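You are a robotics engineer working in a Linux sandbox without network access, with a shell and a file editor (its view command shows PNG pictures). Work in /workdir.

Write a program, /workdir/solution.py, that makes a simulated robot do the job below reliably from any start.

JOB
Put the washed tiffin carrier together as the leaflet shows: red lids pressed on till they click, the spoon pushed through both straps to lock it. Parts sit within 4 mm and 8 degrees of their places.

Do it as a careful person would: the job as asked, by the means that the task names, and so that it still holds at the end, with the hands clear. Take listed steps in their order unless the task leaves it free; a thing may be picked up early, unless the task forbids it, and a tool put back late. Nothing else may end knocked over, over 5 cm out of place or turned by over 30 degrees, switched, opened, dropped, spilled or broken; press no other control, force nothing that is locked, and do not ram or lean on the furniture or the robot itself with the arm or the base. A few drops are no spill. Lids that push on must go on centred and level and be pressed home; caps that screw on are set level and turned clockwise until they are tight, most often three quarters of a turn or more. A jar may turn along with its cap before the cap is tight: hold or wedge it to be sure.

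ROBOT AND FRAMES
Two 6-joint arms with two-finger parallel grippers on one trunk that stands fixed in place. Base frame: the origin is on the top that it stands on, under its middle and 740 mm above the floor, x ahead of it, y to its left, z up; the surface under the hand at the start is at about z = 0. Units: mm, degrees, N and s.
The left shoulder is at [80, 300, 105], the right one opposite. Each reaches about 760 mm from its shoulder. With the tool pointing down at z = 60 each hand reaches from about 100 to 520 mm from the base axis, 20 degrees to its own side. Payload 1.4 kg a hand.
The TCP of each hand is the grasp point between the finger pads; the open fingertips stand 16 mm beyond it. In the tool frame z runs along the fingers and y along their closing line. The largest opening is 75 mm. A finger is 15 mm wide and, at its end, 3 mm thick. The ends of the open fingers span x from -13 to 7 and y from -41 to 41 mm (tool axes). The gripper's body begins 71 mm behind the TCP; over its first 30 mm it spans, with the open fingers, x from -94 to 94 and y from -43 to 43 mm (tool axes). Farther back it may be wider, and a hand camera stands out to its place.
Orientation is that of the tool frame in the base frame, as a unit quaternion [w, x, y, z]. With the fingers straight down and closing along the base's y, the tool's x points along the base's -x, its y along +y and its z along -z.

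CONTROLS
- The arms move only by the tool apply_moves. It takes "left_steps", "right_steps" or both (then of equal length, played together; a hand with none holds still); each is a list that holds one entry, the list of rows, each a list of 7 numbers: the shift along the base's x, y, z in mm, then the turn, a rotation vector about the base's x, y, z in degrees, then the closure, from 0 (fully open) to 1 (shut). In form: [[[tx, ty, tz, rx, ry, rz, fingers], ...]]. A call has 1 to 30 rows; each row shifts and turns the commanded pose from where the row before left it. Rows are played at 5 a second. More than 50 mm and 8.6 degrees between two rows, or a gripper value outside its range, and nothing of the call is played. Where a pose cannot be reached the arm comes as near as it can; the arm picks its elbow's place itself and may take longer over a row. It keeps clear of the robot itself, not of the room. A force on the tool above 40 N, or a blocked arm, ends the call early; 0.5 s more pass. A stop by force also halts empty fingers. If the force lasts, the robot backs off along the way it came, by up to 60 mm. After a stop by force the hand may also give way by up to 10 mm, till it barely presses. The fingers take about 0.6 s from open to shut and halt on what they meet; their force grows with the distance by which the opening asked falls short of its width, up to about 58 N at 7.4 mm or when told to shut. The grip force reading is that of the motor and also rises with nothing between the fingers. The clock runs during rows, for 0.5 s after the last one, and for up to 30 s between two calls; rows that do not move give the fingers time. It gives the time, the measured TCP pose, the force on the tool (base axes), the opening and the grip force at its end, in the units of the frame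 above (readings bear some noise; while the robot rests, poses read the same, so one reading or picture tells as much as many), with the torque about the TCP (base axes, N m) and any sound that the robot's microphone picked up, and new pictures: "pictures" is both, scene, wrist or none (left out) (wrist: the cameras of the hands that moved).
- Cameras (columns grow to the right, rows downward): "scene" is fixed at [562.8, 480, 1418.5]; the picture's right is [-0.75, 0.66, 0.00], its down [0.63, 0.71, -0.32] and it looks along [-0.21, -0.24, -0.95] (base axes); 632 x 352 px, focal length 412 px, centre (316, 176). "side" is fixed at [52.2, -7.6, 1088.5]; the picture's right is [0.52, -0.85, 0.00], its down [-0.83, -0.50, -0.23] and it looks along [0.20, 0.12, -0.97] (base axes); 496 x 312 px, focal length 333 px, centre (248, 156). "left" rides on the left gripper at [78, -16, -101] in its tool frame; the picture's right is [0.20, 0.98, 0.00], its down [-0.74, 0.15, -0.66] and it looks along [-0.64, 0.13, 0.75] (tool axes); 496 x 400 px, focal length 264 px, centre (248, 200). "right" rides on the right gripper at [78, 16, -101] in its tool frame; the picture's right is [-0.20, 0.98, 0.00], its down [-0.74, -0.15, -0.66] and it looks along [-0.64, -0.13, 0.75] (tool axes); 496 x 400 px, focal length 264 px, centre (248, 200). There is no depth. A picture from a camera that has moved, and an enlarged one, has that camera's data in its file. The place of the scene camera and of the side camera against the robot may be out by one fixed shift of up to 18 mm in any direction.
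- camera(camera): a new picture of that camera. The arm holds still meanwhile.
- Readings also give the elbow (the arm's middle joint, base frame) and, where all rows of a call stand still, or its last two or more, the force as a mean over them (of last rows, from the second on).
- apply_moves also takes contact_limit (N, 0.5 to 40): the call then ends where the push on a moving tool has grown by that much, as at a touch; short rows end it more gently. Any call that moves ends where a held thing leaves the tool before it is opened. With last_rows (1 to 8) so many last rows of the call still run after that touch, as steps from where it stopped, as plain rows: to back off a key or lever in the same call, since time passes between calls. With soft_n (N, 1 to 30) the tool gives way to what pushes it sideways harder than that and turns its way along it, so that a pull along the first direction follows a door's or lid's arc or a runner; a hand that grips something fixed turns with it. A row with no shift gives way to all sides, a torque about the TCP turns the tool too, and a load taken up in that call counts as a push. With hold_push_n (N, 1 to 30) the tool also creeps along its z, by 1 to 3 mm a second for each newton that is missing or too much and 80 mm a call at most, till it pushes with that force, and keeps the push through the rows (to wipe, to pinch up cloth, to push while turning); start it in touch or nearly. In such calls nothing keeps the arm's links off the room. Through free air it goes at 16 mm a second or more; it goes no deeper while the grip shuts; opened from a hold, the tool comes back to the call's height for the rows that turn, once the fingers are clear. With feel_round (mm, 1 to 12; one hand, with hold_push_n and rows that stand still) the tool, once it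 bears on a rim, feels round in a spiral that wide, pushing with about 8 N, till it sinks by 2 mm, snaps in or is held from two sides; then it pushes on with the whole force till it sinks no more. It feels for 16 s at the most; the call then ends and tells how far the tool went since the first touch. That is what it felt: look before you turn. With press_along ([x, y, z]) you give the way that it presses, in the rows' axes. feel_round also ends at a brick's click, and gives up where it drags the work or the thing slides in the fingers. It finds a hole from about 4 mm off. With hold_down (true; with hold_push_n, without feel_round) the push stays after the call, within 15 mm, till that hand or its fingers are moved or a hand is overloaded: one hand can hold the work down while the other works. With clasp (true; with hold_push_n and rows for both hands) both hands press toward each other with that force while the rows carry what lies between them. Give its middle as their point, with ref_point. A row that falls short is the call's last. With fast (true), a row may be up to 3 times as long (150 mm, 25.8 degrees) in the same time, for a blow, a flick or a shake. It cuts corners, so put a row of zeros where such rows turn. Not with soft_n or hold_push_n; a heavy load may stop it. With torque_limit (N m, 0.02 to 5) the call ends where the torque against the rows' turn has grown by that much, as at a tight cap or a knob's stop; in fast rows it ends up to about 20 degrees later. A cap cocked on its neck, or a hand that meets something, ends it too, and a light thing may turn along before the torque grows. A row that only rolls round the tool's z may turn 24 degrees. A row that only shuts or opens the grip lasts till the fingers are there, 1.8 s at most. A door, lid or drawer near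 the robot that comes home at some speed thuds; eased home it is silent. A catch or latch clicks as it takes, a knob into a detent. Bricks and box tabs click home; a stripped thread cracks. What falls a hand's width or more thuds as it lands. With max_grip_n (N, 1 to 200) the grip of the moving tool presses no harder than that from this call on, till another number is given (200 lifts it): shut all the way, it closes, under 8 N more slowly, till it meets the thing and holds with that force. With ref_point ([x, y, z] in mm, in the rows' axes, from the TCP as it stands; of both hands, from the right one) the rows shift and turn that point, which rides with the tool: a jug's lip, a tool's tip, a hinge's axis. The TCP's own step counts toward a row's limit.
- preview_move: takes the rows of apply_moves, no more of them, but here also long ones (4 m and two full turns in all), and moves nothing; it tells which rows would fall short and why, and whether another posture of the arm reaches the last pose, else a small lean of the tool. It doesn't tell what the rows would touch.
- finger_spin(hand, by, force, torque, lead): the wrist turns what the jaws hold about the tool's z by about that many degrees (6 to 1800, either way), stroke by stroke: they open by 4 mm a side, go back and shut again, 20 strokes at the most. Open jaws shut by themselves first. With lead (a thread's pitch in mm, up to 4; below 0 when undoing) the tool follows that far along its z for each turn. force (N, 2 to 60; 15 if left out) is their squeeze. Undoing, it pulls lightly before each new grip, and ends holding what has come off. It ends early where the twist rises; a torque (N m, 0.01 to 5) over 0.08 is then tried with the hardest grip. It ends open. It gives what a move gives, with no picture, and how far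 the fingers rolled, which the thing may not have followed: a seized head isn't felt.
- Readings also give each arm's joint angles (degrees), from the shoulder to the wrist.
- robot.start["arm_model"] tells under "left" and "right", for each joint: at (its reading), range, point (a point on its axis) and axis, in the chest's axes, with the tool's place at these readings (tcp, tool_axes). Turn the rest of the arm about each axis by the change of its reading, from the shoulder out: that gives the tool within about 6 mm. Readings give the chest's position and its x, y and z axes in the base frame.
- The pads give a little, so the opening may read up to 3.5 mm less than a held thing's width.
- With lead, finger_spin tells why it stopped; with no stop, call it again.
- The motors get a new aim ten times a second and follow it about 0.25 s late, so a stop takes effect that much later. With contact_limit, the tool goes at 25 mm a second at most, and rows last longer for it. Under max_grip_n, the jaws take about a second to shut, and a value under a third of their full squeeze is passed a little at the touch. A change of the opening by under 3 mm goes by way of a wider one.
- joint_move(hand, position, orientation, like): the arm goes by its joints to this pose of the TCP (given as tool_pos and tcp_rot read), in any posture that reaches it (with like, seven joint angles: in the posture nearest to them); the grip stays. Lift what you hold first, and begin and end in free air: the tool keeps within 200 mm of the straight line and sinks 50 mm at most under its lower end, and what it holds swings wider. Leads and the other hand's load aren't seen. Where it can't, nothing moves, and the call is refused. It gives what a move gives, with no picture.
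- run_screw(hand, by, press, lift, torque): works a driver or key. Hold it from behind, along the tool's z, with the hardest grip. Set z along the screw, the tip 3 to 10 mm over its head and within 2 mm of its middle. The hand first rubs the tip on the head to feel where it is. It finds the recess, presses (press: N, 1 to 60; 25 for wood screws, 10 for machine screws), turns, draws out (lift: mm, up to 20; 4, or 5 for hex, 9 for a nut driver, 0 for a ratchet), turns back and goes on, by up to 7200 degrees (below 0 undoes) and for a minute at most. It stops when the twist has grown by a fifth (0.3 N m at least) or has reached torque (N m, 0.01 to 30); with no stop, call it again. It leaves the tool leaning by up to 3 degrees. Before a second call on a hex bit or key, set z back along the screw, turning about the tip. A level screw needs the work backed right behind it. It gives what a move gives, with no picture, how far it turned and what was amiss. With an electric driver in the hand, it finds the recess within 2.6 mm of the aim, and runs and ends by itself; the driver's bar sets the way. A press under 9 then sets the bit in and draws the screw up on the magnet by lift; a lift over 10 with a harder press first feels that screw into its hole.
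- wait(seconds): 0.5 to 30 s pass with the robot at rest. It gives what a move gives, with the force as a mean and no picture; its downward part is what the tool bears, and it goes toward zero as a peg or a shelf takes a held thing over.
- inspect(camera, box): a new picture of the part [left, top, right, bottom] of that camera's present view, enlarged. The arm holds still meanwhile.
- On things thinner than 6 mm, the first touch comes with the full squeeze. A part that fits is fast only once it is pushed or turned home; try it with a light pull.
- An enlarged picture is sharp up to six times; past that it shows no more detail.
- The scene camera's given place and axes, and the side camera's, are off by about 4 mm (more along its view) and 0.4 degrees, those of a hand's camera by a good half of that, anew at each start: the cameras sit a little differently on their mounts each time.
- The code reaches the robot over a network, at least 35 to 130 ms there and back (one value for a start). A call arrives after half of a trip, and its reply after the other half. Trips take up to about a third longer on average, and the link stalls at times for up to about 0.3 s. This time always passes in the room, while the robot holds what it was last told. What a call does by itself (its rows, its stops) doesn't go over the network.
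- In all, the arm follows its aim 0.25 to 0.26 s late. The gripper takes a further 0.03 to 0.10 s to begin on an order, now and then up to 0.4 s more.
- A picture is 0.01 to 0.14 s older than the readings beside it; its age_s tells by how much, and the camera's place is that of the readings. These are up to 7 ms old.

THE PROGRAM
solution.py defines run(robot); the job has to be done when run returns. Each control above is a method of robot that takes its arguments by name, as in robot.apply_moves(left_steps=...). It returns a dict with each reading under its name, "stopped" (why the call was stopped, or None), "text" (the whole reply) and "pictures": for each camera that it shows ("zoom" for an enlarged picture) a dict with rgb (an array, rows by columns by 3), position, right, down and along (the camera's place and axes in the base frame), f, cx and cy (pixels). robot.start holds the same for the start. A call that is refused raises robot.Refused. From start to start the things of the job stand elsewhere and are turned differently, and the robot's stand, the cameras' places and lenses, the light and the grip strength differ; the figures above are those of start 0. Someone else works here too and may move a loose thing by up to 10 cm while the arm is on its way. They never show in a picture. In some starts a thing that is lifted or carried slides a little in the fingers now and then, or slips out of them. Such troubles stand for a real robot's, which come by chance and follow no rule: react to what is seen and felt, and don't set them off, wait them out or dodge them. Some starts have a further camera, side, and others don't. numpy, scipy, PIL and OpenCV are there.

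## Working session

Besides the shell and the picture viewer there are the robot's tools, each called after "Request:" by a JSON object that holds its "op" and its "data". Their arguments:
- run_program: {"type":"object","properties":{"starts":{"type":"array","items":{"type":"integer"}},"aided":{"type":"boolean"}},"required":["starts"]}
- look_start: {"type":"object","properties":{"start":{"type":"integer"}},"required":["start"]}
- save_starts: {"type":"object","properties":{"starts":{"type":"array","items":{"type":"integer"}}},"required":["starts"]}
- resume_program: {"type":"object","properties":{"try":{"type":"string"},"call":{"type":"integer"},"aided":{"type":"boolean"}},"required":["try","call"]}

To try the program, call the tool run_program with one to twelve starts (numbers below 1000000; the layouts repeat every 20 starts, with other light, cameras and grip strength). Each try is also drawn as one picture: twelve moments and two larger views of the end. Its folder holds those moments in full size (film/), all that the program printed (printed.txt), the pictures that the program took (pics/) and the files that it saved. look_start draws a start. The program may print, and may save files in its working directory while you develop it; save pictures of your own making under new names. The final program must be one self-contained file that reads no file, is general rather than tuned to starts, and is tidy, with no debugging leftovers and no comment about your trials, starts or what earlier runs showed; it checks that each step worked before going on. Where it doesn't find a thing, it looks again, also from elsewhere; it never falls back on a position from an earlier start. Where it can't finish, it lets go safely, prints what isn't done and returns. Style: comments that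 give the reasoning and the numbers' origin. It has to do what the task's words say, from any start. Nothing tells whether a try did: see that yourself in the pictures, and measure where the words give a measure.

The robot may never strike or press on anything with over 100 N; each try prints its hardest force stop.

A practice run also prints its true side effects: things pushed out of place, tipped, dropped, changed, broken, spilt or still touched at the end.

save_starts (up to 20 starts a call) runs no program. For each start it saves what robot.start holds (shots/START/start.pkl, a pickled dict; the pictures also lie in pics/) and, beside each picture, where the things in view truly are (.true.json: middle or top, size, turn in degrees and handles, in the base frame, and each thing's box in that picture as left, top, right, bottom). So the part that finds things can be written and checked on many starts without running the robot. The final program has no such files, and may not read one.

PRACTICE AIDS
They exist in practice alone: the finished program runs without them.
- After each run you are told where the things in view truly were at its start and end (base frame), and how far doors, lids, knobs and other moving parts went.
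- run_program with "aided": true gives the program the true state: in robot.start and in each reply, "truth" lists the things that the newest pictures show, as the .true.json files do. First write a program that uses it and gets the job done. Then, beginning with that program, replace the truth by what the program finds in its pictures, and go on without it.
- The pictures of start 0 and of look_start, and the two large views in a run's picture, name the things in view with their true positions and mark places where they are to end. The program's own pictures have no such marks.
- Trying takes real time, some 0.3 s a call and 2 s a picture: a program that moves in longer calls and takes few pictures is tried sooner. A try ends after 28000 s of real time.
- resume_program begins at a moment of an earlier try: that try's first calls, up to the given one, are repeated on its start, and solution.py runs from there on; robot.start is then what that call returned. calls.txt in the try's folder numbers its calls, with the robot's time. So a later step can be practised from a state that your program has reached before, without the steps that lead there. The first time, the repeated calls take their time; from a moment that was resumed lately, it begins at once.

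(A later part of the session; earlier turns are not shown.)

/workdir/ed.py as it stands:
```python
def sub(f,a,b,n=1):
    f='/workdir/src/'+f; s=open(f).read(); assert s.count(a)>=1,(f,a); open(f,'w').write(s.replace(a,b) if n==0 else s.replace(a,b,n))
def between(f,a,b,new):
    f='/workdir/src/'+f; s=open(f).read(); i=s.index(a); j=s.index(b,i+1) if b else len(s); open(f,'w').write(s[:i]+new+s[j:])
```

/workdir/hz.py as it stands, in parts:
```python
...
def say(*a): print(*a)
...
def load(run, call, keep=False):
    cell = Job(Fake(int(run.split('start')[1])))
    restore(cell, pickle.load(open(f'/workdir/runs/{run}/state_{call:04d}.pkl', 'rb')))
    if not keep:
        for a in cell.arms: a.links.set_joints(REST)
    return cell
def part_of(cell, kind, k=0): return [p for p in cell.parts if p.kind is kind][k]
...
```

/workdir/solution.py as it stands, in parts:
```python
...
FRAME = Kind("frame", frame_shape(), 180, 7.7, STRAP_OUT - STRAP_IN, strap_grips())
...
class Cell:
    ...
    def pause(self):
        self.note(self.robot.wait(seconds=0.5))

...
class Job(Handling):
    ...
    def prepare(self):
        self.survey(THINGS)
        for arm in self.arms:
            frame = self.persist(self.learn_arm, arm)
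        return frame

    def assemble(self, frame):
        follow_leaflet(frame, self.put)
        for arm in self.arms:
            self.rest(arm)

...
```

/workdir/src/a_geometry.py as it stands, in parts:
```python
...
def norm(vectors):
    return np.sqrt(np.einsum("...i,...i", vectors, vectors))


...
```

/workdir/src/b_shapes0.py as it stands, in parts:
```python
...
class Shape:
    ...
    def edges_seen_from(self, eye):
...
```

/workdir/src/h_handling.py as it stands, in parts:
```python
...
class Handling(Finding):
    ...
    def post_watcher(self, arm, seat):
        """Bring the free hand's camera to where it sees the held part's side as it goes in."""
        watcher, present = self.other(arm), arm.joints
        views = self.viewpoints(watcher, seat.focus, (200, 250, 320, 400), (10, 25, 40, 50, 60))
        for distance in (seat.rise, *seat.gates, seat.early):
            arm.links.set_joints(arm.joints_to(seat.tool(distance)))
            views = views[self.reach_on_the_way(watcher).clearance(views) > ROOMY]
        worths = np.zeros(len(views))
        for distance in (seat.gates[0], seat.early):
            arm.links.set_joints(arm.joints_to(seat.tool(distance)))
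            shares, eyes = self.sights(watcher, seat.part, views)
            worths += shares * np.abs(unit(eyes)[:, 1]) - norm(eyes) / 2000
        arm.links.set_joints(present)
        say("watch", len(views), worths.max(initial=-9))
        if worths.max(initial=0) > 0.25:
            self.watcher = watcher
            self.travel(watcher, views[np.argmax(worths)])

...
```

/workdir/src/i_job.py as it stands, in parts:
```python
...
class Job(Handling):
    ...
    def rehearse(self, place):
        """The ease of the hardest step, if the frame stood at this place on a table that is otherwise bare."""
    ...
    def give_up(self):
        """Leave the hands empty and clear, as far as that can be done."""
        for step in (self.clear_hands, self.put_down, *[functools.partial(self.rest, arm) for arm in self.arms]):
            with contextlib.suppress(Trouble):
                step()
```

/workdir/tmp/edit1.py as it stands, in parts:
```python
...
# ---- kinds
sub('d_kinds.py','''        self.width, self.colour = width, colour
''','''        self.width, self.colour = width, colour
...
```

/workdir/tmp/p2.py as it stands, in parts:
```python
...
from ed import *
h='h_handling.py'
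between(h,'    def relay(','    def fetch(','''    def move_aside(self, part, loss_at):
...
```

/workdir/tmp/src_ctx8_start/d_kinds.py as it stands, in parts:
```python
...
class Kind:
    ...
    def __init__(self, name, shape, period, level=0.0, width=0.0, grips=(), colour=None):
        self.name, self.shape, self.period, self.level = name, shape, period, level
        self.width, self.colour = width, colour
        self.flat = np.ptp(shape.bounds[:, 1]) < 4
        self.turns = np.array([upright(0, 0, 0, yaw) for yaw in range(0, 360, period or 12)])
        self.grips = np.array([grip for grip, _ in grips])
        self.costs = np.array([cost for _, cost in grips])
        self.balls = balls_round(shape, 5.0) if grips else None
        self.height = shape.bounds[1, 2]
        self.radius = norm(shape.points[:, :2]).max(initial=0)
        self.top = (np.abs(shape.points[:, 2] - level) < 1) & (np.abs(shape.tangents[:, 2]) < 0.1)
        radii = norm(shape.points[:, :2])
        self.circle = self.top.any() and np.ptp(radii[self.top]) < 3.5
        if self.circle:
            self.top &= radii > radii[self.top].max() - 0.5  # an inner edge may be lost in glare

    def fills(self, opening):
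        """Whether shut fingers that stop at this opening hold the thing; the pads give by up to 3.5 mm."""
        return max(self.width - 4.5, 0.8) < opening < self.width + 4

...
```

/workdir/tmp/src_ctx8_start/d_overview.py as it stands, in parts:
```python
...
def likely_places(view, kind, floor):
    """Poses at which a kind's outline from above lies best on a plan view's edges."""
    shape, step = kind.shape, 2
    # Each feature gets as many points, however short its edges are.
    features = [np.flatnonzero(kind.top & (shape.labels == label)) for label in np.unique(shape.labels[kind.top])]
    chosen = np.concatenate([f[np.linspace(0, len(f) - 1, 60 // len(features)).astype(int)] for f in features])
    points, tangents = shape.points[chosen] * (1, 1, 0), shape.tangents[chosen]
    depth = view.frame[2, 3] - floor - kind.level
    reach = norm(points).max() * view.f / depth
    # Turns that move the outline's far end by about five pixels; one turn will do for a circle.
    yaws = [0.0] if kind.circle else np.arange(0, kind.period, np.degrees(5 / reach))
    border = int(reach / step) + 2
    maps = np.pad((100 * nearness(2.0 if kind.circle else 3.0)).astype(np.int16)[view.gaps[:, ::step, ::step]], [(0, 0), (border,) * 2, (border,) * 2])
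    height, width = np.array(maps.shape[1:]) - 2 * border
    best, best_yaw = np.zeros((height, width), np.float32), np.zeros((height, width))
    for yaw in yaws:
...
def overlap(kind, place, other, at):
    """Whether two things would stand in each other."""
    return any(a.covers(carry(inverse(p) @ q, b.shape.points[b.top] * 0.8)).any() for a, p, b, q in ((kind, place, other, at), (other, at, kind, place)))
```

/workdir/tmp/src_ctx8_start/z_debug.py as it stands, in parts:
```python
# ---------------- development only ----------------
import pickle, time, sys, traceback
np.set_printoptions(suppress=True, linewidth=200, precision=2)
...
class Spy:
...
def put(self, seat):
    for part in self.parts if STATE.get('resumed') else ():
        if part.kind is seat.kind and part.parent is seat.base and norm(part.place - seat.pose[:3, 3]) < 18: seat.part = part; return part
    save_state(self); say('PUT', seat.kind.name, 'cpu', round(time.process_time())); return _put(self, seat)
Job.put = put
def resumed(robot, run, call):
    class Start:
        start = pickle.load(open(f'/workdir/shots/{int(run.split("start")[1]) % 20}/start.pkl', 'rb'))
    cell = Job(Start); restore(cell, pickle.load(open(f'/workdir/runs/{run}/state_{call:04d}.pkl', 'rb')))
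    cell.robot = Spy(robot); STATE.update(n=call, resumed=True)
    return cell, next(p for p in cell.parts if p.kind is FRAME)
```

```bash
cd /workdir && python3 - <<'EOF'
from ed import *
sub('h_handling.py','worths.max(initial=0) > 0.25','worths.max(initial=0) > 0.12')
sub('z_debug.py',"'cpu', round(time.process_time()))","'cpu', round(time.process_time()), 'MB', resource.getrusage(0).ru_maxrss // 1024)")
sub('z_debug.py',"import pickle,","import resource, pickle,")
EOF
cat > mkres.sh <<'EOT'
#!/bin/bash
# mkres.sh RUN CALL ['code'] : build solution.py that does a full run, or resumes from that saved state when time_s > 1
cat > /workdir/er.py <<EOF
def run(robot):
    try:
        if robot.start['time_s'] > 1:
            cell, frame = resumed(robot, '$1', $2); cell.pause(); ${3:-cell.assemble(frame)}
        else:
            cell = Job(Spy(robot)); cell.assemble(cell.prepare())
        print('DONE')
    except Exception: say(traceback.format_exc()); print(traceback.format_exc()[-200:]); cell.give_up()
EOF
/workdir/build.sh er.py
EOT
./mkres.sh 020_start0 1238; python3 -c "
from hz import *
import resource
c=load('020_start0',1238); print(resource.getrusage(0).ru_maxrss//1024); c.rehearse(part_of(c,FRAME).pose); print(resource.getrusage(0).ru_maxrss//1024)
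"; free -m; python3 -m pyflakes solution.py 2>&1 | head; df -h /workdir | tail -1; du -sh runs
```

```text
2624 solution.py
123
rehearse [349.95 151.37   0.13] 90 [ 8.24  9.64  8.52 10.31]
123
               total        used        free      shared  buff/cache   available
Mem:            3984         361        3555          13         292        3623
Swap:              0           0           0
python3.13: No module named pyflakes
/dev/vda        252G  2.3G   79G   3% /
710M	runs
```

Request:
{"op": "run_program", "data": {"starts": [21,23,24,25,27,28,30,32,34,36], "aided": true}}

```text
start 21: the program ran to its end; ended at 10 s after 12 calls; force stops 0; side effects: none; picture: runs/021_start21/film.png
truly, at the start (base frame, mm): tiffin frame middle [350.0, 150.0, 92.0], turned -90.0 degrees; two-well tin middle [290.0, 330.0, 28.0], turned -50.0 degrees; pickle pot middle [246.0, 113.0, 15.0], turned 122.0 degrees; pickle pot middle [72.0, 89.0, 15.0], turned -161.0 degrees; two-well tin middle [290.0, 490.0, 28.0], turned -50.0 degrees; pickle pot middle [295.0, -141.0, 19.0], turned -90.0 degrees; pickle pot middle [212.0, -373.0, 15.0], turned 88.0 degrees; deep grooved tin middle [450.0, 330.0, 33.0], turned -50.0 degrees; long divider middle [495.0, -180.0, 18.0], turned -90.0 degrees; short divider middle [445.0, -180.0, 18.0], turned -90.0 degrees; flat inner lid middle [629.0, -222.0, 7.0], turned 123.0 degrees; black-knobbed lid middle [450.0, 490.0, 15.0], turned -90.0 degrees; carrying handle middle [340.0, -287.0, 32.0], turned 0.0 degrees; locking spoon middle [235.0, -90.0, 14.0], turned -90.0 degrees; pickle pot lid middle [368.0, 15.0, 9.0], turned -90.0 degrees; pickle pot lid middle [161.0, 118.0, 5.0], turned -108.0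 degrees
truly, at the end (base frame, mm): tiffin frame middle [350.0, 150.0, 92.0], turned -90.0 degrees; two-well tin middle [290.0, 330.0, 28.0], turned -50.0 degrees; pickle pot middle [246.0, 113.0, 15.0], turned 122.0 degrees; pickle pot middle [72.0, 89.0, 15.0], turned -161.0 degrees; two-well tin middle [290.0, 490.0, 28.0], turned -50.0 degrees; pickle pot middle [295.0, -141.0, 19.0], turned -90.0 degrees; pickle pot middle [212.0, -373.0, 15.0], turned 88.0 degrees; deep grooved tin middle [450.0, 330.0, 33.0], turned -50.0 degrees; long divider middle [495.0, -180.0, 18.0], turned -90.0 degrees; short divider middle [445.0, -180.0, 18.0], turned -90.0 degrees; flat inner lid middle [629.0, -222.0, 7.0], turned 123.0 degrees; black-knobbed lid middle [450.0, 490.0, 15.0], turned -90.0 degrees; carrying handle middle [340.0, -287.0, 32.0], turned 0.0 degrees; locking spoon middle [235.0, -90.0, 14.0], turned -90.0 degrees; pickle pot lid middle [368.0, 15.0, 9.0], turned -90.0 degrees; pickle pot lid middle [161.0, 118.0, 5.0], turned -108.0 degrees
tion.py", line 960, in likely_places
    chosen = np.concatenate([f[np.linspace(0, len(f) - 1, 60 // len(features)).astype(int)] for f in features])
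ValueError: need at least one array to concatenate

start 23: the program ran to its end; ended at 10 s after 12 calls; force stops 0; side effects: none; picture: runs/021_start23/film.png
truly, at the start (base frame, mm): tiffin frame middle [229.0, 152.0, 92.0], turned 3.0 degrees; two-well tin middle [290.0, 330.0, 28.0], turned -50.0 degrees; pickle pot middle [579.0, -146.0, 15.0], turned -58.0 degrees; pickle pot middle [586.0, -272.0, 15.0], turned 15.0 degrees; two-well tin middle [290.0, 490.0, 28.0], turned -50.0 degrees; pickle pot middle [57.0, -89.0, 15.0], turned 162.0 degrees; pickle pot middle [494.0, -279.0, 19.0], turned 7.0 degrees; deep grooved tin middle [450.0, 330.0, 33.0], turned -50.0 degrees; long divider middle [495.0, -180.0, 18.0], turned -90.0 degrees; short divider middle [445.0, -180.0, 18.0], turned -90.0 degrees; flat inner lid middle [468.0, -25.0, 11.0], turned -90.0 degrees; black-knobbed lid middle [450.0, 490.0, 15.0], turned -90.0 degrees; carrying handle middle [336.0, -362.0, 28.0], turned 169.0 degrees; locking spoon middle [235.0, -90.0, 14.0], turned -90.0 degrees; pickle pot lid middle [475.0, 125.0, 5.0], turned 172.0 degrees; pickle pot lid middle [319.0, 24.0, 9.0], turned 104.0 degrees
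truly, at the end (base frame, mm): tiffin frame middle [229.0, 152.0, 92.0], turned 3.0 degrees; two-well tin middle [290.0, 330.0, 28.0], turned -50.0 degrees; pickle pot middle [579.0, -146.0, 15.0], turned -58.0 degrees; pickle pot middle [586.0, -272.0, 15.0], turned 15.0 degrees; two-well tin middle [290.0, 490.0, 28.0], turned -50.0 degrees; pickle pot middle [57.0, -89.0, 15.0], turned 162.0 degrees; pickle pot middle [494.0, -279.0, 19.0], turned 7.0 degrees; deep grooved tin middle [450.0, 330.0, 33.0], turned -50.0 degrees; long divider middle [495.0, -180.0, 18.0], turned -90.0 degrees; short divider middle [445.0, -180.0, 18.0], turned -90.0 degrees; flat inner lid middle [468.0, -25.0, 11.0], turned -90.0 degrees; black-knobbed lid middle [450.0, 490.0, 15.0], turned -90.0 degrees; carrying handle middle [336.0, -362.0, 28.0], turned 169.0 degrees; locking spoon middle [235.0, -90.0, 14.0], turned -90.0 degrees; pickle pot lid middle [475.0, 125.0, 5.0], turned 172.0 degrees; pickle pot lid middle [319.0, 24.0, 9.0], turned 104.0 degrees
tion.py", line 960, in likely_places
    chosen = np.concatenate([f[np.linspace(0, len(f) - 1, 60 // len(features)).astype(int)] for f in features])
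ValueError: need at least one array to concatenate

start 24: the program ran to its end; ended at 32 s after 16 calls; force stops 0; side effects: none; picture: runs/021_start24/film.png
truly, at the start (base frame, mm): tiffin frame middle [300.0, 0.0, 92.0], turned -90.0 degrees; two-well tin middle [240.0, 181.0, 28.0], turned -51.0 degrees; pickle pot middle [124.0, -17.0, 15.0], turned 125.0 degrees; pickle pot middle [258.0, -282.0, 19.0], turned -154.0 degrees; two-well tin middle [244.0, 341.0, 28.0], turned -51.0 degrees; pickle pot middle [544.0, -345.0, 15.0], turned 94.0 degrees; pickle pot middle [24.0, -173.0, 15.0], turned -139.0 degrees; deep grooved tin middle [400.0, 178.0, 33.0], turned -51.0 degrees; long divider middle [445.0, -330.0, 18.0], turned -90.0 degrees; short divider middle [395.0, -330.0, 18.0], turned -90.0 degrees; flat inner lid middle [418.0, -175.0, 11.0], turned -90.0 degrees; black-knobbed lid middle [404.0, 338.0, 15.0], turned -91.0 degrees; carrying handle middle [290.0, -437.0, 32.0], turned 0.0 degrees; locking spoon middle [185.0, -240.0, 14.0], turned -90.0 degrees; pickle pot lid middle [265.0, -121.0, 9.0], turned -69.0 degrees; pickle pot lid middle [318.0, -213.0, 9.0], turned -90.0 degrees
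truly, at the end (base frame, mm): tiffin frame middle [300.0, 0.0, 92.0], turned -90.0 degrees; two-well tin middle [240.0, 181.0, 28.0], turned -51.0 degrees; pickle pot middle [124.0, -17.0, 15.0], turned 125.0 degrees; pickle pot middle [258.0, -282.0, 19.0], turned -154.0 degrees; two-well tin middle [244.0, 341.0, 28.0], turned -51.0 degrees; pickle pot middle [544.0, -345.0, 15.0], turned 94.0 degrees; pickle pot middle [24.0, -173.0, 15.0], turned -139.0 degrees; deep grooved tin middle [400.0, 178.0, 33.0], turned -51.0 degrees; long divider middle [445.0, -330.0, 18.0], turned -90.0 degrees; short divider middle [395.0, -330.0, 18.0], turned -90.0 degrees; flat inner lid middle [418.0, -175.0, 11.0], turned -90.0 degrees; black-knobbed lid middle [404.0, 338.0, 15.0], turned -91.0 degrees; carrying handle middle [290.0, -437.0, 32.0], turned 0.0 degrees; locking spoon middle [185.0, -240.0, 14.0], turned -90.0 degrees; pickle pot lid middle [265.0, -121.0, 9.0], turned -69.0 degrees; pickle pot lid middle [318.0, -213.0, 9.0], turned -90.0 degrees
tion.py", line 960, in likely_places
    chosen = np.concatenate([f[np.linspace(0, len(f) - 1, 60 // len(features)).astype(int)] for f in features])
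ValueError: need at least one array to concatenate

start 25: the program ran to its end; ended at 10 s after 12 calls; force stops 0; side effects: none; picture: runs/021_start25/film.png
truly, at the start (base frame, mm): tiffin frame middle [304.0, 150.0, 92.0], turned -5.0 degrees; two-well tin middle [290.0, 330.0, 28.0], turned -50.0 degrees; pickle pot middle [379.0, -168.0, 19.0], turned 105.0 degrees; pickle pot middle [236.0, -242.0, 19.0], turned -33.0 degrees; two-well tin middle [290.0, 490.0, 28.0], turned -50.0 degrees; pickle pot middle [258.0, -382.0, 15.0], turned 10.0 degrees; pickle pot middle [452.0, -45.0, 19.0], turned -56.0 degrees; deep grooved tin middle [467.0, 315.0, 33.0], turned 94.0 degrees; long divider middle [495.0, -180.0, 18.0], turned -90.0 degrees; short divider middle [445.0, -180.0, 18.0], turned -90.0 degrees; flat inner lid middle [591.0, -148.0, 7.0], turned -85.0 degrees; black-knobbed lid middle [450.0, 490.0, 15.0], turned -90.0 degrees; carrying handle middle [364.0, -271.0, 32.0], turned -176.0 degrees; locking spoon middle [235.0, -90.0, 14.0], turned -90.0 degrees; pickle pot lid middle [161.0, 53.0, 5.0], turned -97.0 degrees; pickle pot lid middle [442.0, 97.0, 5.0], turned 167.0 degrees
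truly, at the end (base frame, mm): tiffin frame middle [304.0, 150.0, 92.0], turned -5.0 degrees; two-well tin middle [290.0, 330.0, 28.0], turned -50.0 degrees; pickle pot middle [379.0, -168.0, 19.0], turned 105.0 degrees; pickle pot middle [236.0, -242.0, 19.0], turned -33.0 degrees; two-well tin middle [290.0, 490.0, 28.0], turned -50.0 degrees; pickle pot middle [258.0, -382.0, 15.0], turned 10.0 degrees; pickle pot middle [452.0, -45.0, 19.0], turned -56.0 degrees; deep grooved tin middle [467.0, 315.0, 33.0], turned 94.0 degrees; long divider middle [495.0, -180.0, 18.0], turned -90.0 degrees; short divider middle [445.0, -180.0, 18.0], turned -90.0 degrees; flat inner lid middle [591.0, -148.0, 7.0], turned -85.0 degrees; black-knobbed lid middle [450.0, 490.0, 15.0], turned -90.0 degrees; carrying handle middle [364.0, -271.0, 32.0], turned -176.0 degrees; locking spoon middle [235.0, -90.0, 14.0], turned -90.0 degrees; pickle pot lid middle [161.0, 53.0, 5.0], turned -97.0 degrees; pickle pot lid middle [442.0, 97.0, 5.0], turned 167.0 degrees
tion.py", line 960, in likely_places
    chosen = np.concatenate([f[np.linspace(0, len(f) - 1, 60 // len(features)).astype(int)] for f in features])
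ValueError: need at least one array to concatenate

start 27: the program ran to its end; ended at 26 s after 17 calls; force stops 0; side effects: none; picture: runs/021_start27/film.png
truly, at the start (base frame, mm): tiffin frame middle [282.0, 1.0, 92.0], turned -89.0 degrees; two-well tin middle [240.0, 180.0, 28.0], turned -50.0 degrees; pickle pot middle [130.0, -42.0, 15.0], turned 19.0 degrees; pickle pot middle [245.0, -213.0, 19.0], turned -90.0 degrees; two-well tin middle [240.0, 340.0, 28.0], turned -50.0 degrees; pickle pot middle [89.0, -147.0, 15.0], turned 17.0 degrees; pickle pot middle [569.0, -273.0, 15.0], turned -119.0 degrees; deep grooved tin middle [400.0, 180.0, 33.0], turned -50.0 degrees; long divider middle [445.0, -330.0, 18.0], turned -90.0 degrees; short divider middle [395.0, -330.0, 18.0], turned -90.0 degrees; flat inner lid middle [418.0, -175.0, 11.0], turned -90.0 degrees; black-knobbed lid middle [400.0, 340.0, 15.0], turned -90.0 degrees; carrying handle middle [352.0, -522.0, 28.0], turned -177.0 degrees; locking spoon middle [185.0, -240.0, 14.0], turned -90.0 degrees; pickle pot lid middle [261.0, -135.0, 9.0], turned -22.0 degrees; pickle pot lid middle [1.0, -139.0, 5.0], turned -10.0 degrees
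truly, at the end (base frame, mm): tiffin frame middle [282.0, 1.0, 92.0], turned -89.0 degrees; two-well tin middle [240.0, 180.0, 28.0], turned -50.0 degrees; pickle pot middle [130.0, -42.0, 15.0], turned 19.0 degrees; pickle pot middle [245.0, -213.0, 19.0], turned -90.0 degrees; two-well tin middle [240.0, 340.0, 28.0], turned -50.0 degrees; pickle pot middle [89.0, -147.0, 15.0], turned 17.0 degrees; pickle pot middle [569.0, -273.0, 15.0], turned -119.0 degrees; deep grooved tin middle [400.0, 180.0, 33.0], turned -50.0 degrees; long divider middle [445.0, -330.0, 18.0], turned -90.0 degrees; short divider middle [395.0, -330.0, 18.0], turned -90.0 degrees; flat inner lid middle [418.0, -175.0, 11.0], turned -90.0 degrees; black-knobbed lid middle [400.0, 340.0, 15.0], turned -90.0 degrees; carrying handle middle [352.0, -522.0, 28.0], turned -177.0 degrees; locking spoon middle [185.0, -240.0, 14.0], turned -90.0 degrees; pickle pot lid middle [261.0, -135.0, 9.0], turned -22.0 degrees; pickle pot lid middle [1.0, -139.0, 5.0], turned -10.0 degrees
tion.py", line 960, in likely_places
    chosen = np.concatenate([f[np.linspace(0, len(f) - 1, 60 // len(features)).astype(int)] for f in features])
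ValueError: need at least one array to concatenate

start 28: the program ran to its end; ended at 11 s after 12 calls; force stops 0; side effects: none; picture: runs/021_start28/film.png
truly, at the start (base frame, mm): tiffin frame middle [315.0, 132.0, 92.0], turned -91.0 degrees; two-well tin middle [290.0, 330.0, 28.0], turned -50.0 degrees; pickle pot middle [147.0, 191.0, 15.0], turned -38.0 degrees; pickle pot middle [330.0, -313.0, 19.0], turned 71.0 degrees; two-well tin middle [290.0, 490.0, 28.0], turned -50.0 degrees; pickle pot middle [109.0, 49.0, 15.0], turned 4.0 degrees; pickle pot middle [433.0, -293.0, 19.0], turned -48.0 degrees; deep grooved tin middle [450.0, 330.0, 33.0], turned -50.0 degrees; long divider middle [495.0, -200.0, 18.0], turned -90.0 degrees; short divider middle [445.0, -200.0, 18.0], turned -90.0 degrees; flat inner lid middle [468.0, -45.0, 11.0], turned -90.0 degrees; black-knobbed lid middle [450.0, 490.0, 15.0], turned -90.0 degrees; carrying handle middle [239.0, -371.0, 28.0], turned -174.0 degrees; locking spoon middle [235.0, -110.0, 14.0], turned -90.0 degrees; pickle pot lid middle [476.0, 113.0, 5.0], turned -109.0 degrees; pickle pot lid middle [193.0, 98.0, 5.0], turned 133.0 degrees
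truly, at the end (base frame, mm): tiffin frame middle [315.0, 132.0, 92.0], turned -91.0 degrees; two-well tin middle [290.0, 330.0, 28.0], turned -50.0 degrees; pickle pot middle [147.0, 191.0, 15.0], turned -38.0 degrees; pickle pot middle [330.0, -313.0, 19.0], turned 71.0 degrees; two-well tin middle [290.0, 490.0, 28.0], turned -50.0 degrees; pickle pot middle [109.0, 49.0, 15.0], turned 4.0 degrees; pickle pot middle [433.0, -293.0, 19.0], turned -48.0 degrees; deep grooved tin middle [450.0, 330.0, 33.0], turned -50.0 degrees; long divider middle [495.0, -200.0, 18.0], turned -90.0 degrees; short divider middle [445.0, -200.0, 18.0], turned -90.0 degrees; flat inner lid middle [468.0, -45.0, 11.0], turned -90.0 degrees; black-knobbed lid middle [450.0, 490.0, 15.0], turned -90.0 degrees; carrying handle middle [239.0, -371.0, 28.0], turned -174.0 degrees; locking spoon middle [235.0, -110.0, 14.0], turned -90.0 degrees; pickle pot lid middle [476.0, 113.0, 5.0], turned -109.0 degrees; pickle pot lid middle [193.0, 98.0, 5.0], turned 133.0 degrees
tion.py", line 960, in likely_places
    chosen = np.concatenate([f[np.linspace(0, len(f) - 1, 60 // len(features)).astype(int)] for f in features])
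ValueError: need at least one array to concatenate

start 30: the program ran to its end; ended at 11 s after 12 calls; force stops 0; side effects: none; picture: runs/021_start30/film.png
truly, at the start (base frame, mm): tiffin frame middle [350.0, 150.0, 92.0], turned -90.0 degrees; two-well tin middle [290.0, 330.0, 28.0], turned -50.0 degrees; pickle pot middle [366.0, -134.0, 19.0], turned -12.0 degrees; pickle pot middle [204.0, 133.0, 15.0], turned -44.0 degrees; two-well tin middle [290.0, 490.0, 28.0], turned -50.0 degrees; pickle pot middle [62.0, -159.0, 15.0], turned 35.0 degrees; pickle pot middle [295.0, -219.0, 19.0], turned -90.0 degrees; deep grooved tin middle [450.0, 330.0, 33.0], turned -50.0 degrees; long divider middle [495.0, -180.0, 18.0], turned -90.0 degrees; short divider middle [445.0, -180.0, 18.0], turned -90.0 degrees; flat inner lid middle [468.0, -25.0, 11.0], turned -90.0 degrees; black-knobbed lid middle [450.0, 490.0, 15.0], turned -90.0 degrees; carrying handle middle [340.0, -287.0, 32.0], turned 0.0 degrees; locking spoon middle [235.0, -90.0, 14.0], turned -90.0 degrees; pickle pot lid middle [648.0, -118.0, 5.0], turned -14.0 degrees; pickle pot lid middle [314.0, -6.0, 9.0], turned -163.0 degrees
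truly, at the end (base frame, mm): tiffin frame middle [350.0, 150.0, 92.0], turned -90.0 degrees; two-well tin middle [290.0, 330.0, 28.0], turned -50.0 degrees; pickle pot middle [366.0, -134.0, 19.0], turned -12.0 degrees; pickle pot middle [204.0, 133.0, 15.0], turned -44.0 degrees; two-well tin middle [290.0, 490.0, 28.0], turned -50.0 degrees; pickle pot middle [62.0, -159.0, 15.0], turned 35.0 degrees; pickle pot middle [295.0, -219.0, 19.0], turned -90.0 degrees; deep grooved tin middle [450.0, 330.0, 33.0], turned -50.0 degrees; long divider middle [495.0, -180.0, 18.0], turned -90.0 degrees; short divider middle [445.0, -180.0, 18.0], turned -90.0 degrees; flat inner lid middle [468.0, -25.0, 11.0], turned -90.0 degrees; black-knobbed lid middle [450.0, 490.0, 15.0], turned -90.0 degrees; carrying handle middle [340.0, -287.0, 32.0], turned 0.0 degrees; locking spoon middle [235.0, -90.0, 14.0], turned -90.0 degrees; pickle pot lid middle [648.0, -118.0, 5.0], turned -14.0 degrees; pickle pot lid middle [314.0, -6.0, 9.0], turned -163.0 degrees
tion.py", line 960, in likely_places
    chosen = np.concatenate([f[np.linspace(0, len(f) - 1, 60 // len(features)).astype(int)] for f in features])
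ValueError: need at least one array to concatenate

start 32: the program ran to its end; ended at 35 s after 19 calls; force stops 0; side effects: none; picture: runs/021_start32/film.png
truly, at the start (base frame, mm): tiffin frame middle [392.0, 146.0, 92.0], turned -180.0 degrees; two-well tin middle [290.0, 330.0, 28.0], turned -50.0 degrees; pickle pot middle [83.0, -89.0, 15.0], turned 23.0 degrees; pickle pot middle [158.0, -221.0, 15.0], turned 171.0 degrees; two-well tin middle [290.0, 490.0, 28.0], turned -50.0 degrees; pickle pot middle [243.0, -288.0, 19.0], turned 18.0 degrees; pickle pot middle [376.0, -190.0, 19.0], turned -107.0 degrees; deep grooved tin middle [450.0, 330.0, 33.0], turned -50.0 degrees; long divider middle [495.0, -180.0, 18.0], turned -90.0 degrees; short divider middle [445.0, -180.0, 18.0], turned -90.0 degrees; flat inner lid middle [468.0, -25.0, 11.0], turned -90.0 degrees; black-knobbed lid middle [450.0, 490.0, 15.0], turned -90.0 degrees; carrying handle middle [369.0, -364.0, 28.0], turned -11.0 degrees; locking spoon middle [235.0, -90.0, 14.0], turned -90.0 degrees; pickle pot lid middle [120.0, 123.0, 5.0], turned 32.0 degrees; pickle pot lid middle [308.0, -61.0, 9.0], turned 67.0 degrees
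truly, at the end (base frame, mm): tiffin frame middle [392.0, 146.0, 92.0], turned -180.0 degrees; two-well tin middle [290.0, 330.0, 28.0], turned -50.0 degrees; pickle pot middle [83.0, -89.0, 15.0], turned 23.0 degrees; pickle pot middle [158.0, -221.0, 15.0], turned 171.0 degrees; two-well tin middle [290.0, 490.0, 28.0], turned -50.0 degrees; pickle pot middle [243.0, -288.0, 19.0], turned 18.0 degrees; pickle pot middle [376.0, -190.0, 19.0], turned -107.0 degrees; deep grooved tin middle [450.0, 330.0, 33.0], turned -50.0 degrees; long divider middle [495.0, -180.0, 18.0], turned -90.0 degrees; short divider middle [445.0, -180.0, 18.0], turned -90.0 degrees; flat inner lid middle [468.0, -25.0, 11.0], turned -90.0 degrees; black-knobbed lid middle [450.0, 490.0, 15.0], turned -90.0 degrees; carrying handle middle [369.0, -364.0, 28.0], turned -11.0 degrees; locking spoon middle [235.0, -90.0, 14.0], turned -90.0 degrees; pickle pot lid middle [120.0, 123.0, 5.0], turned 32.0 degrees; pickle pot lid middle [308.0, -61.0, 9.0], turned 67.0 degrees
tion.py", line 960, in likely_places
    chosen = np.concatenate([f[np.linspace(0, len(f) - 1, 60 // len(features)).astype(int)] for f in features])
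ValueError: need at least one array to concatenate

start 34: the program ran to its end; ended at 26 s after 14 calls; force stops 0; side effects: none; picture: runs/021_start34/film.png
truly, at the start (base frame, mm): tiffin frame middle [337.0, 147.0, 92.0], turned -93.0 degrees; two-well tin middle [290.0, 330.0, 28.0], turned -50.0 degrees; pickle pot middle [475.0, 155.0, 15.0], turned -89.0 degrees; pickle pot middle [337.0, -274.0, 19.0], turned -160.0 degrees; two-well tin middle [290.0, 490.0, 28.0], turned -50.0 degrees; pickle pot middle [575.0, -196.0, 15.0], turned -145.0 degrees; pickle pot middle [258.0, -271.0, 19.0], turned -55.0 degrees; deep grooved tin middle [450.0, 330.0, 33.0], turned -50.0 degrees; long divider middle [495.0, -180.0, 18.0], turned -90.0 degrees; short divider middle [445.0, -180.0, 18.0], turned -90.0 degrees; flat inner lid middle [468.0, -25.0, 11.0], turned -90.0 degrees; black-knobbed lid middle [450.0, 490.0, 15.0], turned -90.0 degrees; carrying handle middle [144.0, -80.0, 28.0], turned 61.0 degrees; locking spoon middle [235.0, -90.0, 14.0], turned -90.0 degrees; pickle pot lid middle [102.0, 125.0, 5.0], turned 166.0 degrees; pickle pot lid middle [360.0, -144.0, 9.0], turned 118.0 degrees
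truly, at the end (base frame, mm): tiffin frame middle [337.0, 147.0, 92.0], turned -93.0 degrees; two-well tin middle [290.0, 330.0, 28.0], turned -50.0 degrees; pickle pot middle [475.0, 155.0, 15.0], turned -89.0 degrees; pickle pot middle [337.0, -274.0, 19.0], turned -160.0 degrees; two-well tin middle [290.0, 490.0, 28.0], turned -50.0 degrees; pickle pot middle [575.0, -196.0, 15.0], turned -145.0 degrees; pickle pot middle [258.0, -271.0, 19.0], turned -55.0 degrees; deep grooved tin middle [450.0, 330.0, 33.0], turned -50.0 degrees; long divider middle [495.0, -180.0, 18.0], turned -90.0 degrees; short divider middle [445.0, -180.0, 18.0], turned -90.0 degrees; flat inner lid middle [468.0, -25.0, 11.0], turned -90.0 degrees; black-knobbed lid middle [450.0, 490.0, 15.0], turned -90.0 degrees; carrying handle middle [144.0, -80.0, 28.0], turned 61.0 degrees; locking spoon middle [235.0, -90.0, 14.0], turned -90.0 degrees; pickle pot lid middle [102.0, 125.0, 5.0], turned 166.0 degrees; pickle pot lid middle [360.0, -144.0, 9.0], turned 118.0 degrees
tion.py", line 960, in likely_places
    chosen = np.concatenate([f[np.linspace(0, len(f) - 1, 60 // len(features)).astype(int)] for f in features])
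ValueError: need at least one array to concatenate

start 36: the program ran to its end; ended at 35 s after 19 calls; force stops 0; side effects: none; picture: runs/021_start36/film.png
truly, at the start (base frame, mm): tiffin frame middle [300.0, 0.0, 92.0], turned -90.0 degrees; two-well tin middle [240.0, 180.0, 28.0], turned -50.0 degrees; pickle pot middle [12.0, -161.0, 15.0], turned -106.0 degrees; pickle pot middle [615.0, -311.0, 15.0], turned -67.0 degrees; two-well tin middle [215.0, 368.0, 29.0], turned 84.0 degrees; pickle pot middle [246.0, -329.0, 19.0], turned 64.0 degrees; pickle pot middle [347.0, -302.0, 19.0], turned 173.0 degrees; deep grooved tin middle [400.0, 180.0, 33.0], turned -50.0 degrees; long divider middle [445.0, -330.0, 18.0], turned -90.0 degrees; short divider middle [395.0, -330.0, 18.0], turned -90.0 degrees; flat inner lid middle [418.0, -175.0, 11.0], turned -90.0 degrees; black-knobbed lid middle [400.0, 340.0, 15.0], turned -90.0 degrees; carrying handle middle [290.0, -437.0, 32.0], turned 0.0 degrees; locking spoon middle [185.0, -240.0, 14.0], turned -90.0 degrees; pickle pot lid middle [429.0, -51.0, 5.0], turned 165.0 degrees; pickle pot lid middle [441.0, 41.0, 5.0], turned -2.0 degrees
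truly, at the end (base frame, mm): tiffin frame middle [300.0, 0.0, 92.0], turned -90.0 degrees; two-well tin middle [240.0, 180.0, 28.0], turned -50.0 degrees; pickle pot middle [12.0, -161.0, 15.0], turned -106.0 degrees; pickle pot middle [615.0, -311.0, 15.0], turned -67.0 degrees; two-well tin middle [215.0, 368.0, 29.0], turned 84.0 degrees; pickle pot middle [246.0, -329.0, 19.0], turned 64.0 degrees; pickle pot middle [347.0, -302.0, 19.0], turned 173.0 degrees; deep grooved tin middle [400.0, 180.0, 33.0], turned -50.0 degrees; long divider middle [445.0, -330.0, 18.0], turned -90.0 degrees; short divider middle [395.0, -330.0, 18.0], turned -90.0 degrees; flat inner lid middle [418.0, -175.0, 11.0], turned -90.0 degrees; black-knobbed lid middle [400.0, 340.0, 15.0], turned -90.0 degrees; carrying handle middle [290.0, -437.0, 32.0], turned 0.0 degrees; locking spoon middle [185.0, -240.0, 14.0], turned -90.0 degrees; pickle pot lid middle [429.0, -51.0, 5.0], turned 165.0 degrees; pickle pot lid middle [441.0, 41.0, 5.0], turned -2.0 degrees
tion.py", line 960, in likely_places
    chosen = np.concatenate([f[np.linspace(0, len(f) - 1, 60 // len(features)).astype(int)] for f in features])
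ValueError: need at least one array to concatenate
```

```bash
cd /workdir; ls runs | tail -12
```

```text
019_start7
020_start0
021_start21
021_start23
021_start24
021_start25
021_start27
021_start28
021_start30
021_start32
021_start34
021_start36
```

```bash
cd /workdir && python3 - <<'EOF'
from ed import *
between('d_kinds.py','        self.top = (np.abs','    def fills','''        points, tangents, labels = shape.edges_seen_from(np.array([1.0, 1.0, 1e5]))
        top, radii = (np.abs(points[:, 2] - level) < 1.5) & (np.abs(tangents[:, 2]) < 0.1), norm(points[:, :2])
        self.circle = top.any() and np.ptp(radii[top]) < 3.5
        if self.circle:
            top &= radii > radii[top].max() - 0.5  # an inner edge may be lost in glare
        self.plan, self.plan_tangents, self.plan_labels = points[top] * (1, 1, 0), tangents[top], labels[top]

''')
between('d_overview.py','    shape, step = kind.shape, 2','    depth = view','''    step = 2
    # Each feature gets as many points, however short its edges are.
    features = [np.flatnonzero(kind.plan_labels == label) for label in np.unique(kind.plan_labels)]
    chosen = np.concatenate([f[np.linspace(0, len(f) - 1, 60 // len(features)).astype(int)] for f in features])
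    points, tangents = kind.plan[chosen], kind.plan_tangents[chosen]
''')
sub('d_overview.py','b.shape.points[b.top] * 0.8','b.plan * 0.8')
EOF
python3 -c "
from hz import *
for k in globals().copy().values():
    if isinstance(k,Kind): print(k.name,len(k.plan),k.circle,dict(zip(*[x.tolist() for x in np.unique(k.plan_labels,return_counts=True)])),round(k.radius,1))
"; cat sv.py | head -60; ls tmp/*.py; cat shots/3/pics/000_scene.true.json | head -c 700
```

```text
frame 126 True {'ring': 126} 68.7
two-well tin 125 True {'rim': 125} 74.5
deep tin 125 True {'rim': 125} 74.5
pot 70 True {'rim': 70} 22.5
red lid 81 True {'rim': 81} 26.0
long divider 100 False {'rim': 100} 52.0
short divider 92 False {'rim': 92} 46.0
flat lid 116 True {'rim': 116} 55.5
knobbed lid 191 False {'knob': 65, 'rim': 126} 60.5
handle 178 False {'plate': 122, 'slot': 56} 76.9
spoon 254 False {'bowl': 34, 'shaft': 220} 100.5
holder 0 False {} 0.0
spoon rests 0 False {} 0.0
cream tray 252 False {'rim': 252} 236.0
yellow tray 236 False {'rim': 236} 220.2
room 0 False {} 0.0
from vt import *
import pickle
def rundir(st): return sorted(glob.glob(f'runs/009_start{st}')+glob.glob(f'runs/016_start{st}')+glob.glob(f'runs/017_start{st}'))[-1]
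def tiles(st):
    d=rundir(st); z=sorted(glob.glob(d+'/pics/*_zoom.png')); s=sorted(glob.glob(d+'/pics/*_scene.png'))[-1]
    ps=[Picture(loadpic(p[:-4])) for p in [s]+z]
    return [p for p in ps if norm(p.frame[:3,3]-ps[0].frame[:3,3])<1]
NAMES = {'tiffin frame': FRAME, 'two-well tin': TWO_WELL_TIN, 'pickle pot': POT, 'deep grooved tin': GROOVED_TIN, 'long divider': LONG_DIVIDER, 'short divider': SHORT_DIVIDER, 'flat inner lid': FLAT_LID, 'black-knobbed lid': KNOB_LID, 'carrying handle': HANDLE, 'locking spoon': SPOON, 'pickle pot lid': POT_LID}
def truth(st):
    out={}
    for f in glob.glob(f'shots/{st}/pics/*.true.json'):
        j=json.load(open(f)); j=j if isinstance(j,list) else next(v for v in j.values() if isinstance(v,list))
        for x in j: out[(x['name'],tuple(x['centre']))]=x
    return [(NAMES[x['name']],np.array(x['centre']),x['yaw']) for x in out.values()]
tmp/b2.py
tmp/chk.py
tmp/crop.py
tmp/edit1.py
tmp/f1.py
tmp/f2.py
tmp/f3.py
tmp/f4.py
tmp/f5.py
tmp/f6.py
tmp/m.py
tmp/m1.py
tmp/m2.py
tmp/m3.py
tmp/m4.py
tmp/m5.py
tmp/m6.py
tmp/p1.py
tmp/p2.py
tmp/pr.py
tmp/r1.py
tmp/r2.py
tmp/s1.py
tmp/sites.py
tmp/sp.py
tmp/st.py
tmp/st2.py
tmp/t1.py
tmp/t2.py
tmp/t3.py
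{"time_s": 0.0, "things": [{"name": "tiffin frame", "centre": [229.0, 152.0, 92.0], "size": [136.0, 121.0, 184.0], "yaw": 3.0, "tilt": 0, "foot_top_z": [0.0, 184.0], "box": [307, 167, 345, 204]}, {"name": "two-well tin", "centre": [290.0, 330.0, 28.0], "size": [146.0, 120.0, 48.0], "yaw": -50.0, "tilt": 0, "foot_top_z": [4.0, 52.0], "box": [314, 221, 349, 253]}, {"name": "pickle pot", "centre": [579.0, -146.0, 15.0], "size": [45.0, 45.0, 30.0], "yaw": -58.0, "tilt": 0, "foot_top_z": [0.0, 30.0], "box": [212, 153, 225, 165]}, {"name": "pickle pot", "centre": [586.0, -272.0, 15.0], "size": [45.0, 45.0, 30.0], "yaw": 15.0, "tilt": 0, "foot_top_z": [0.0, 30.0], "box": [201, 128, 214, 141]}, {"na
```

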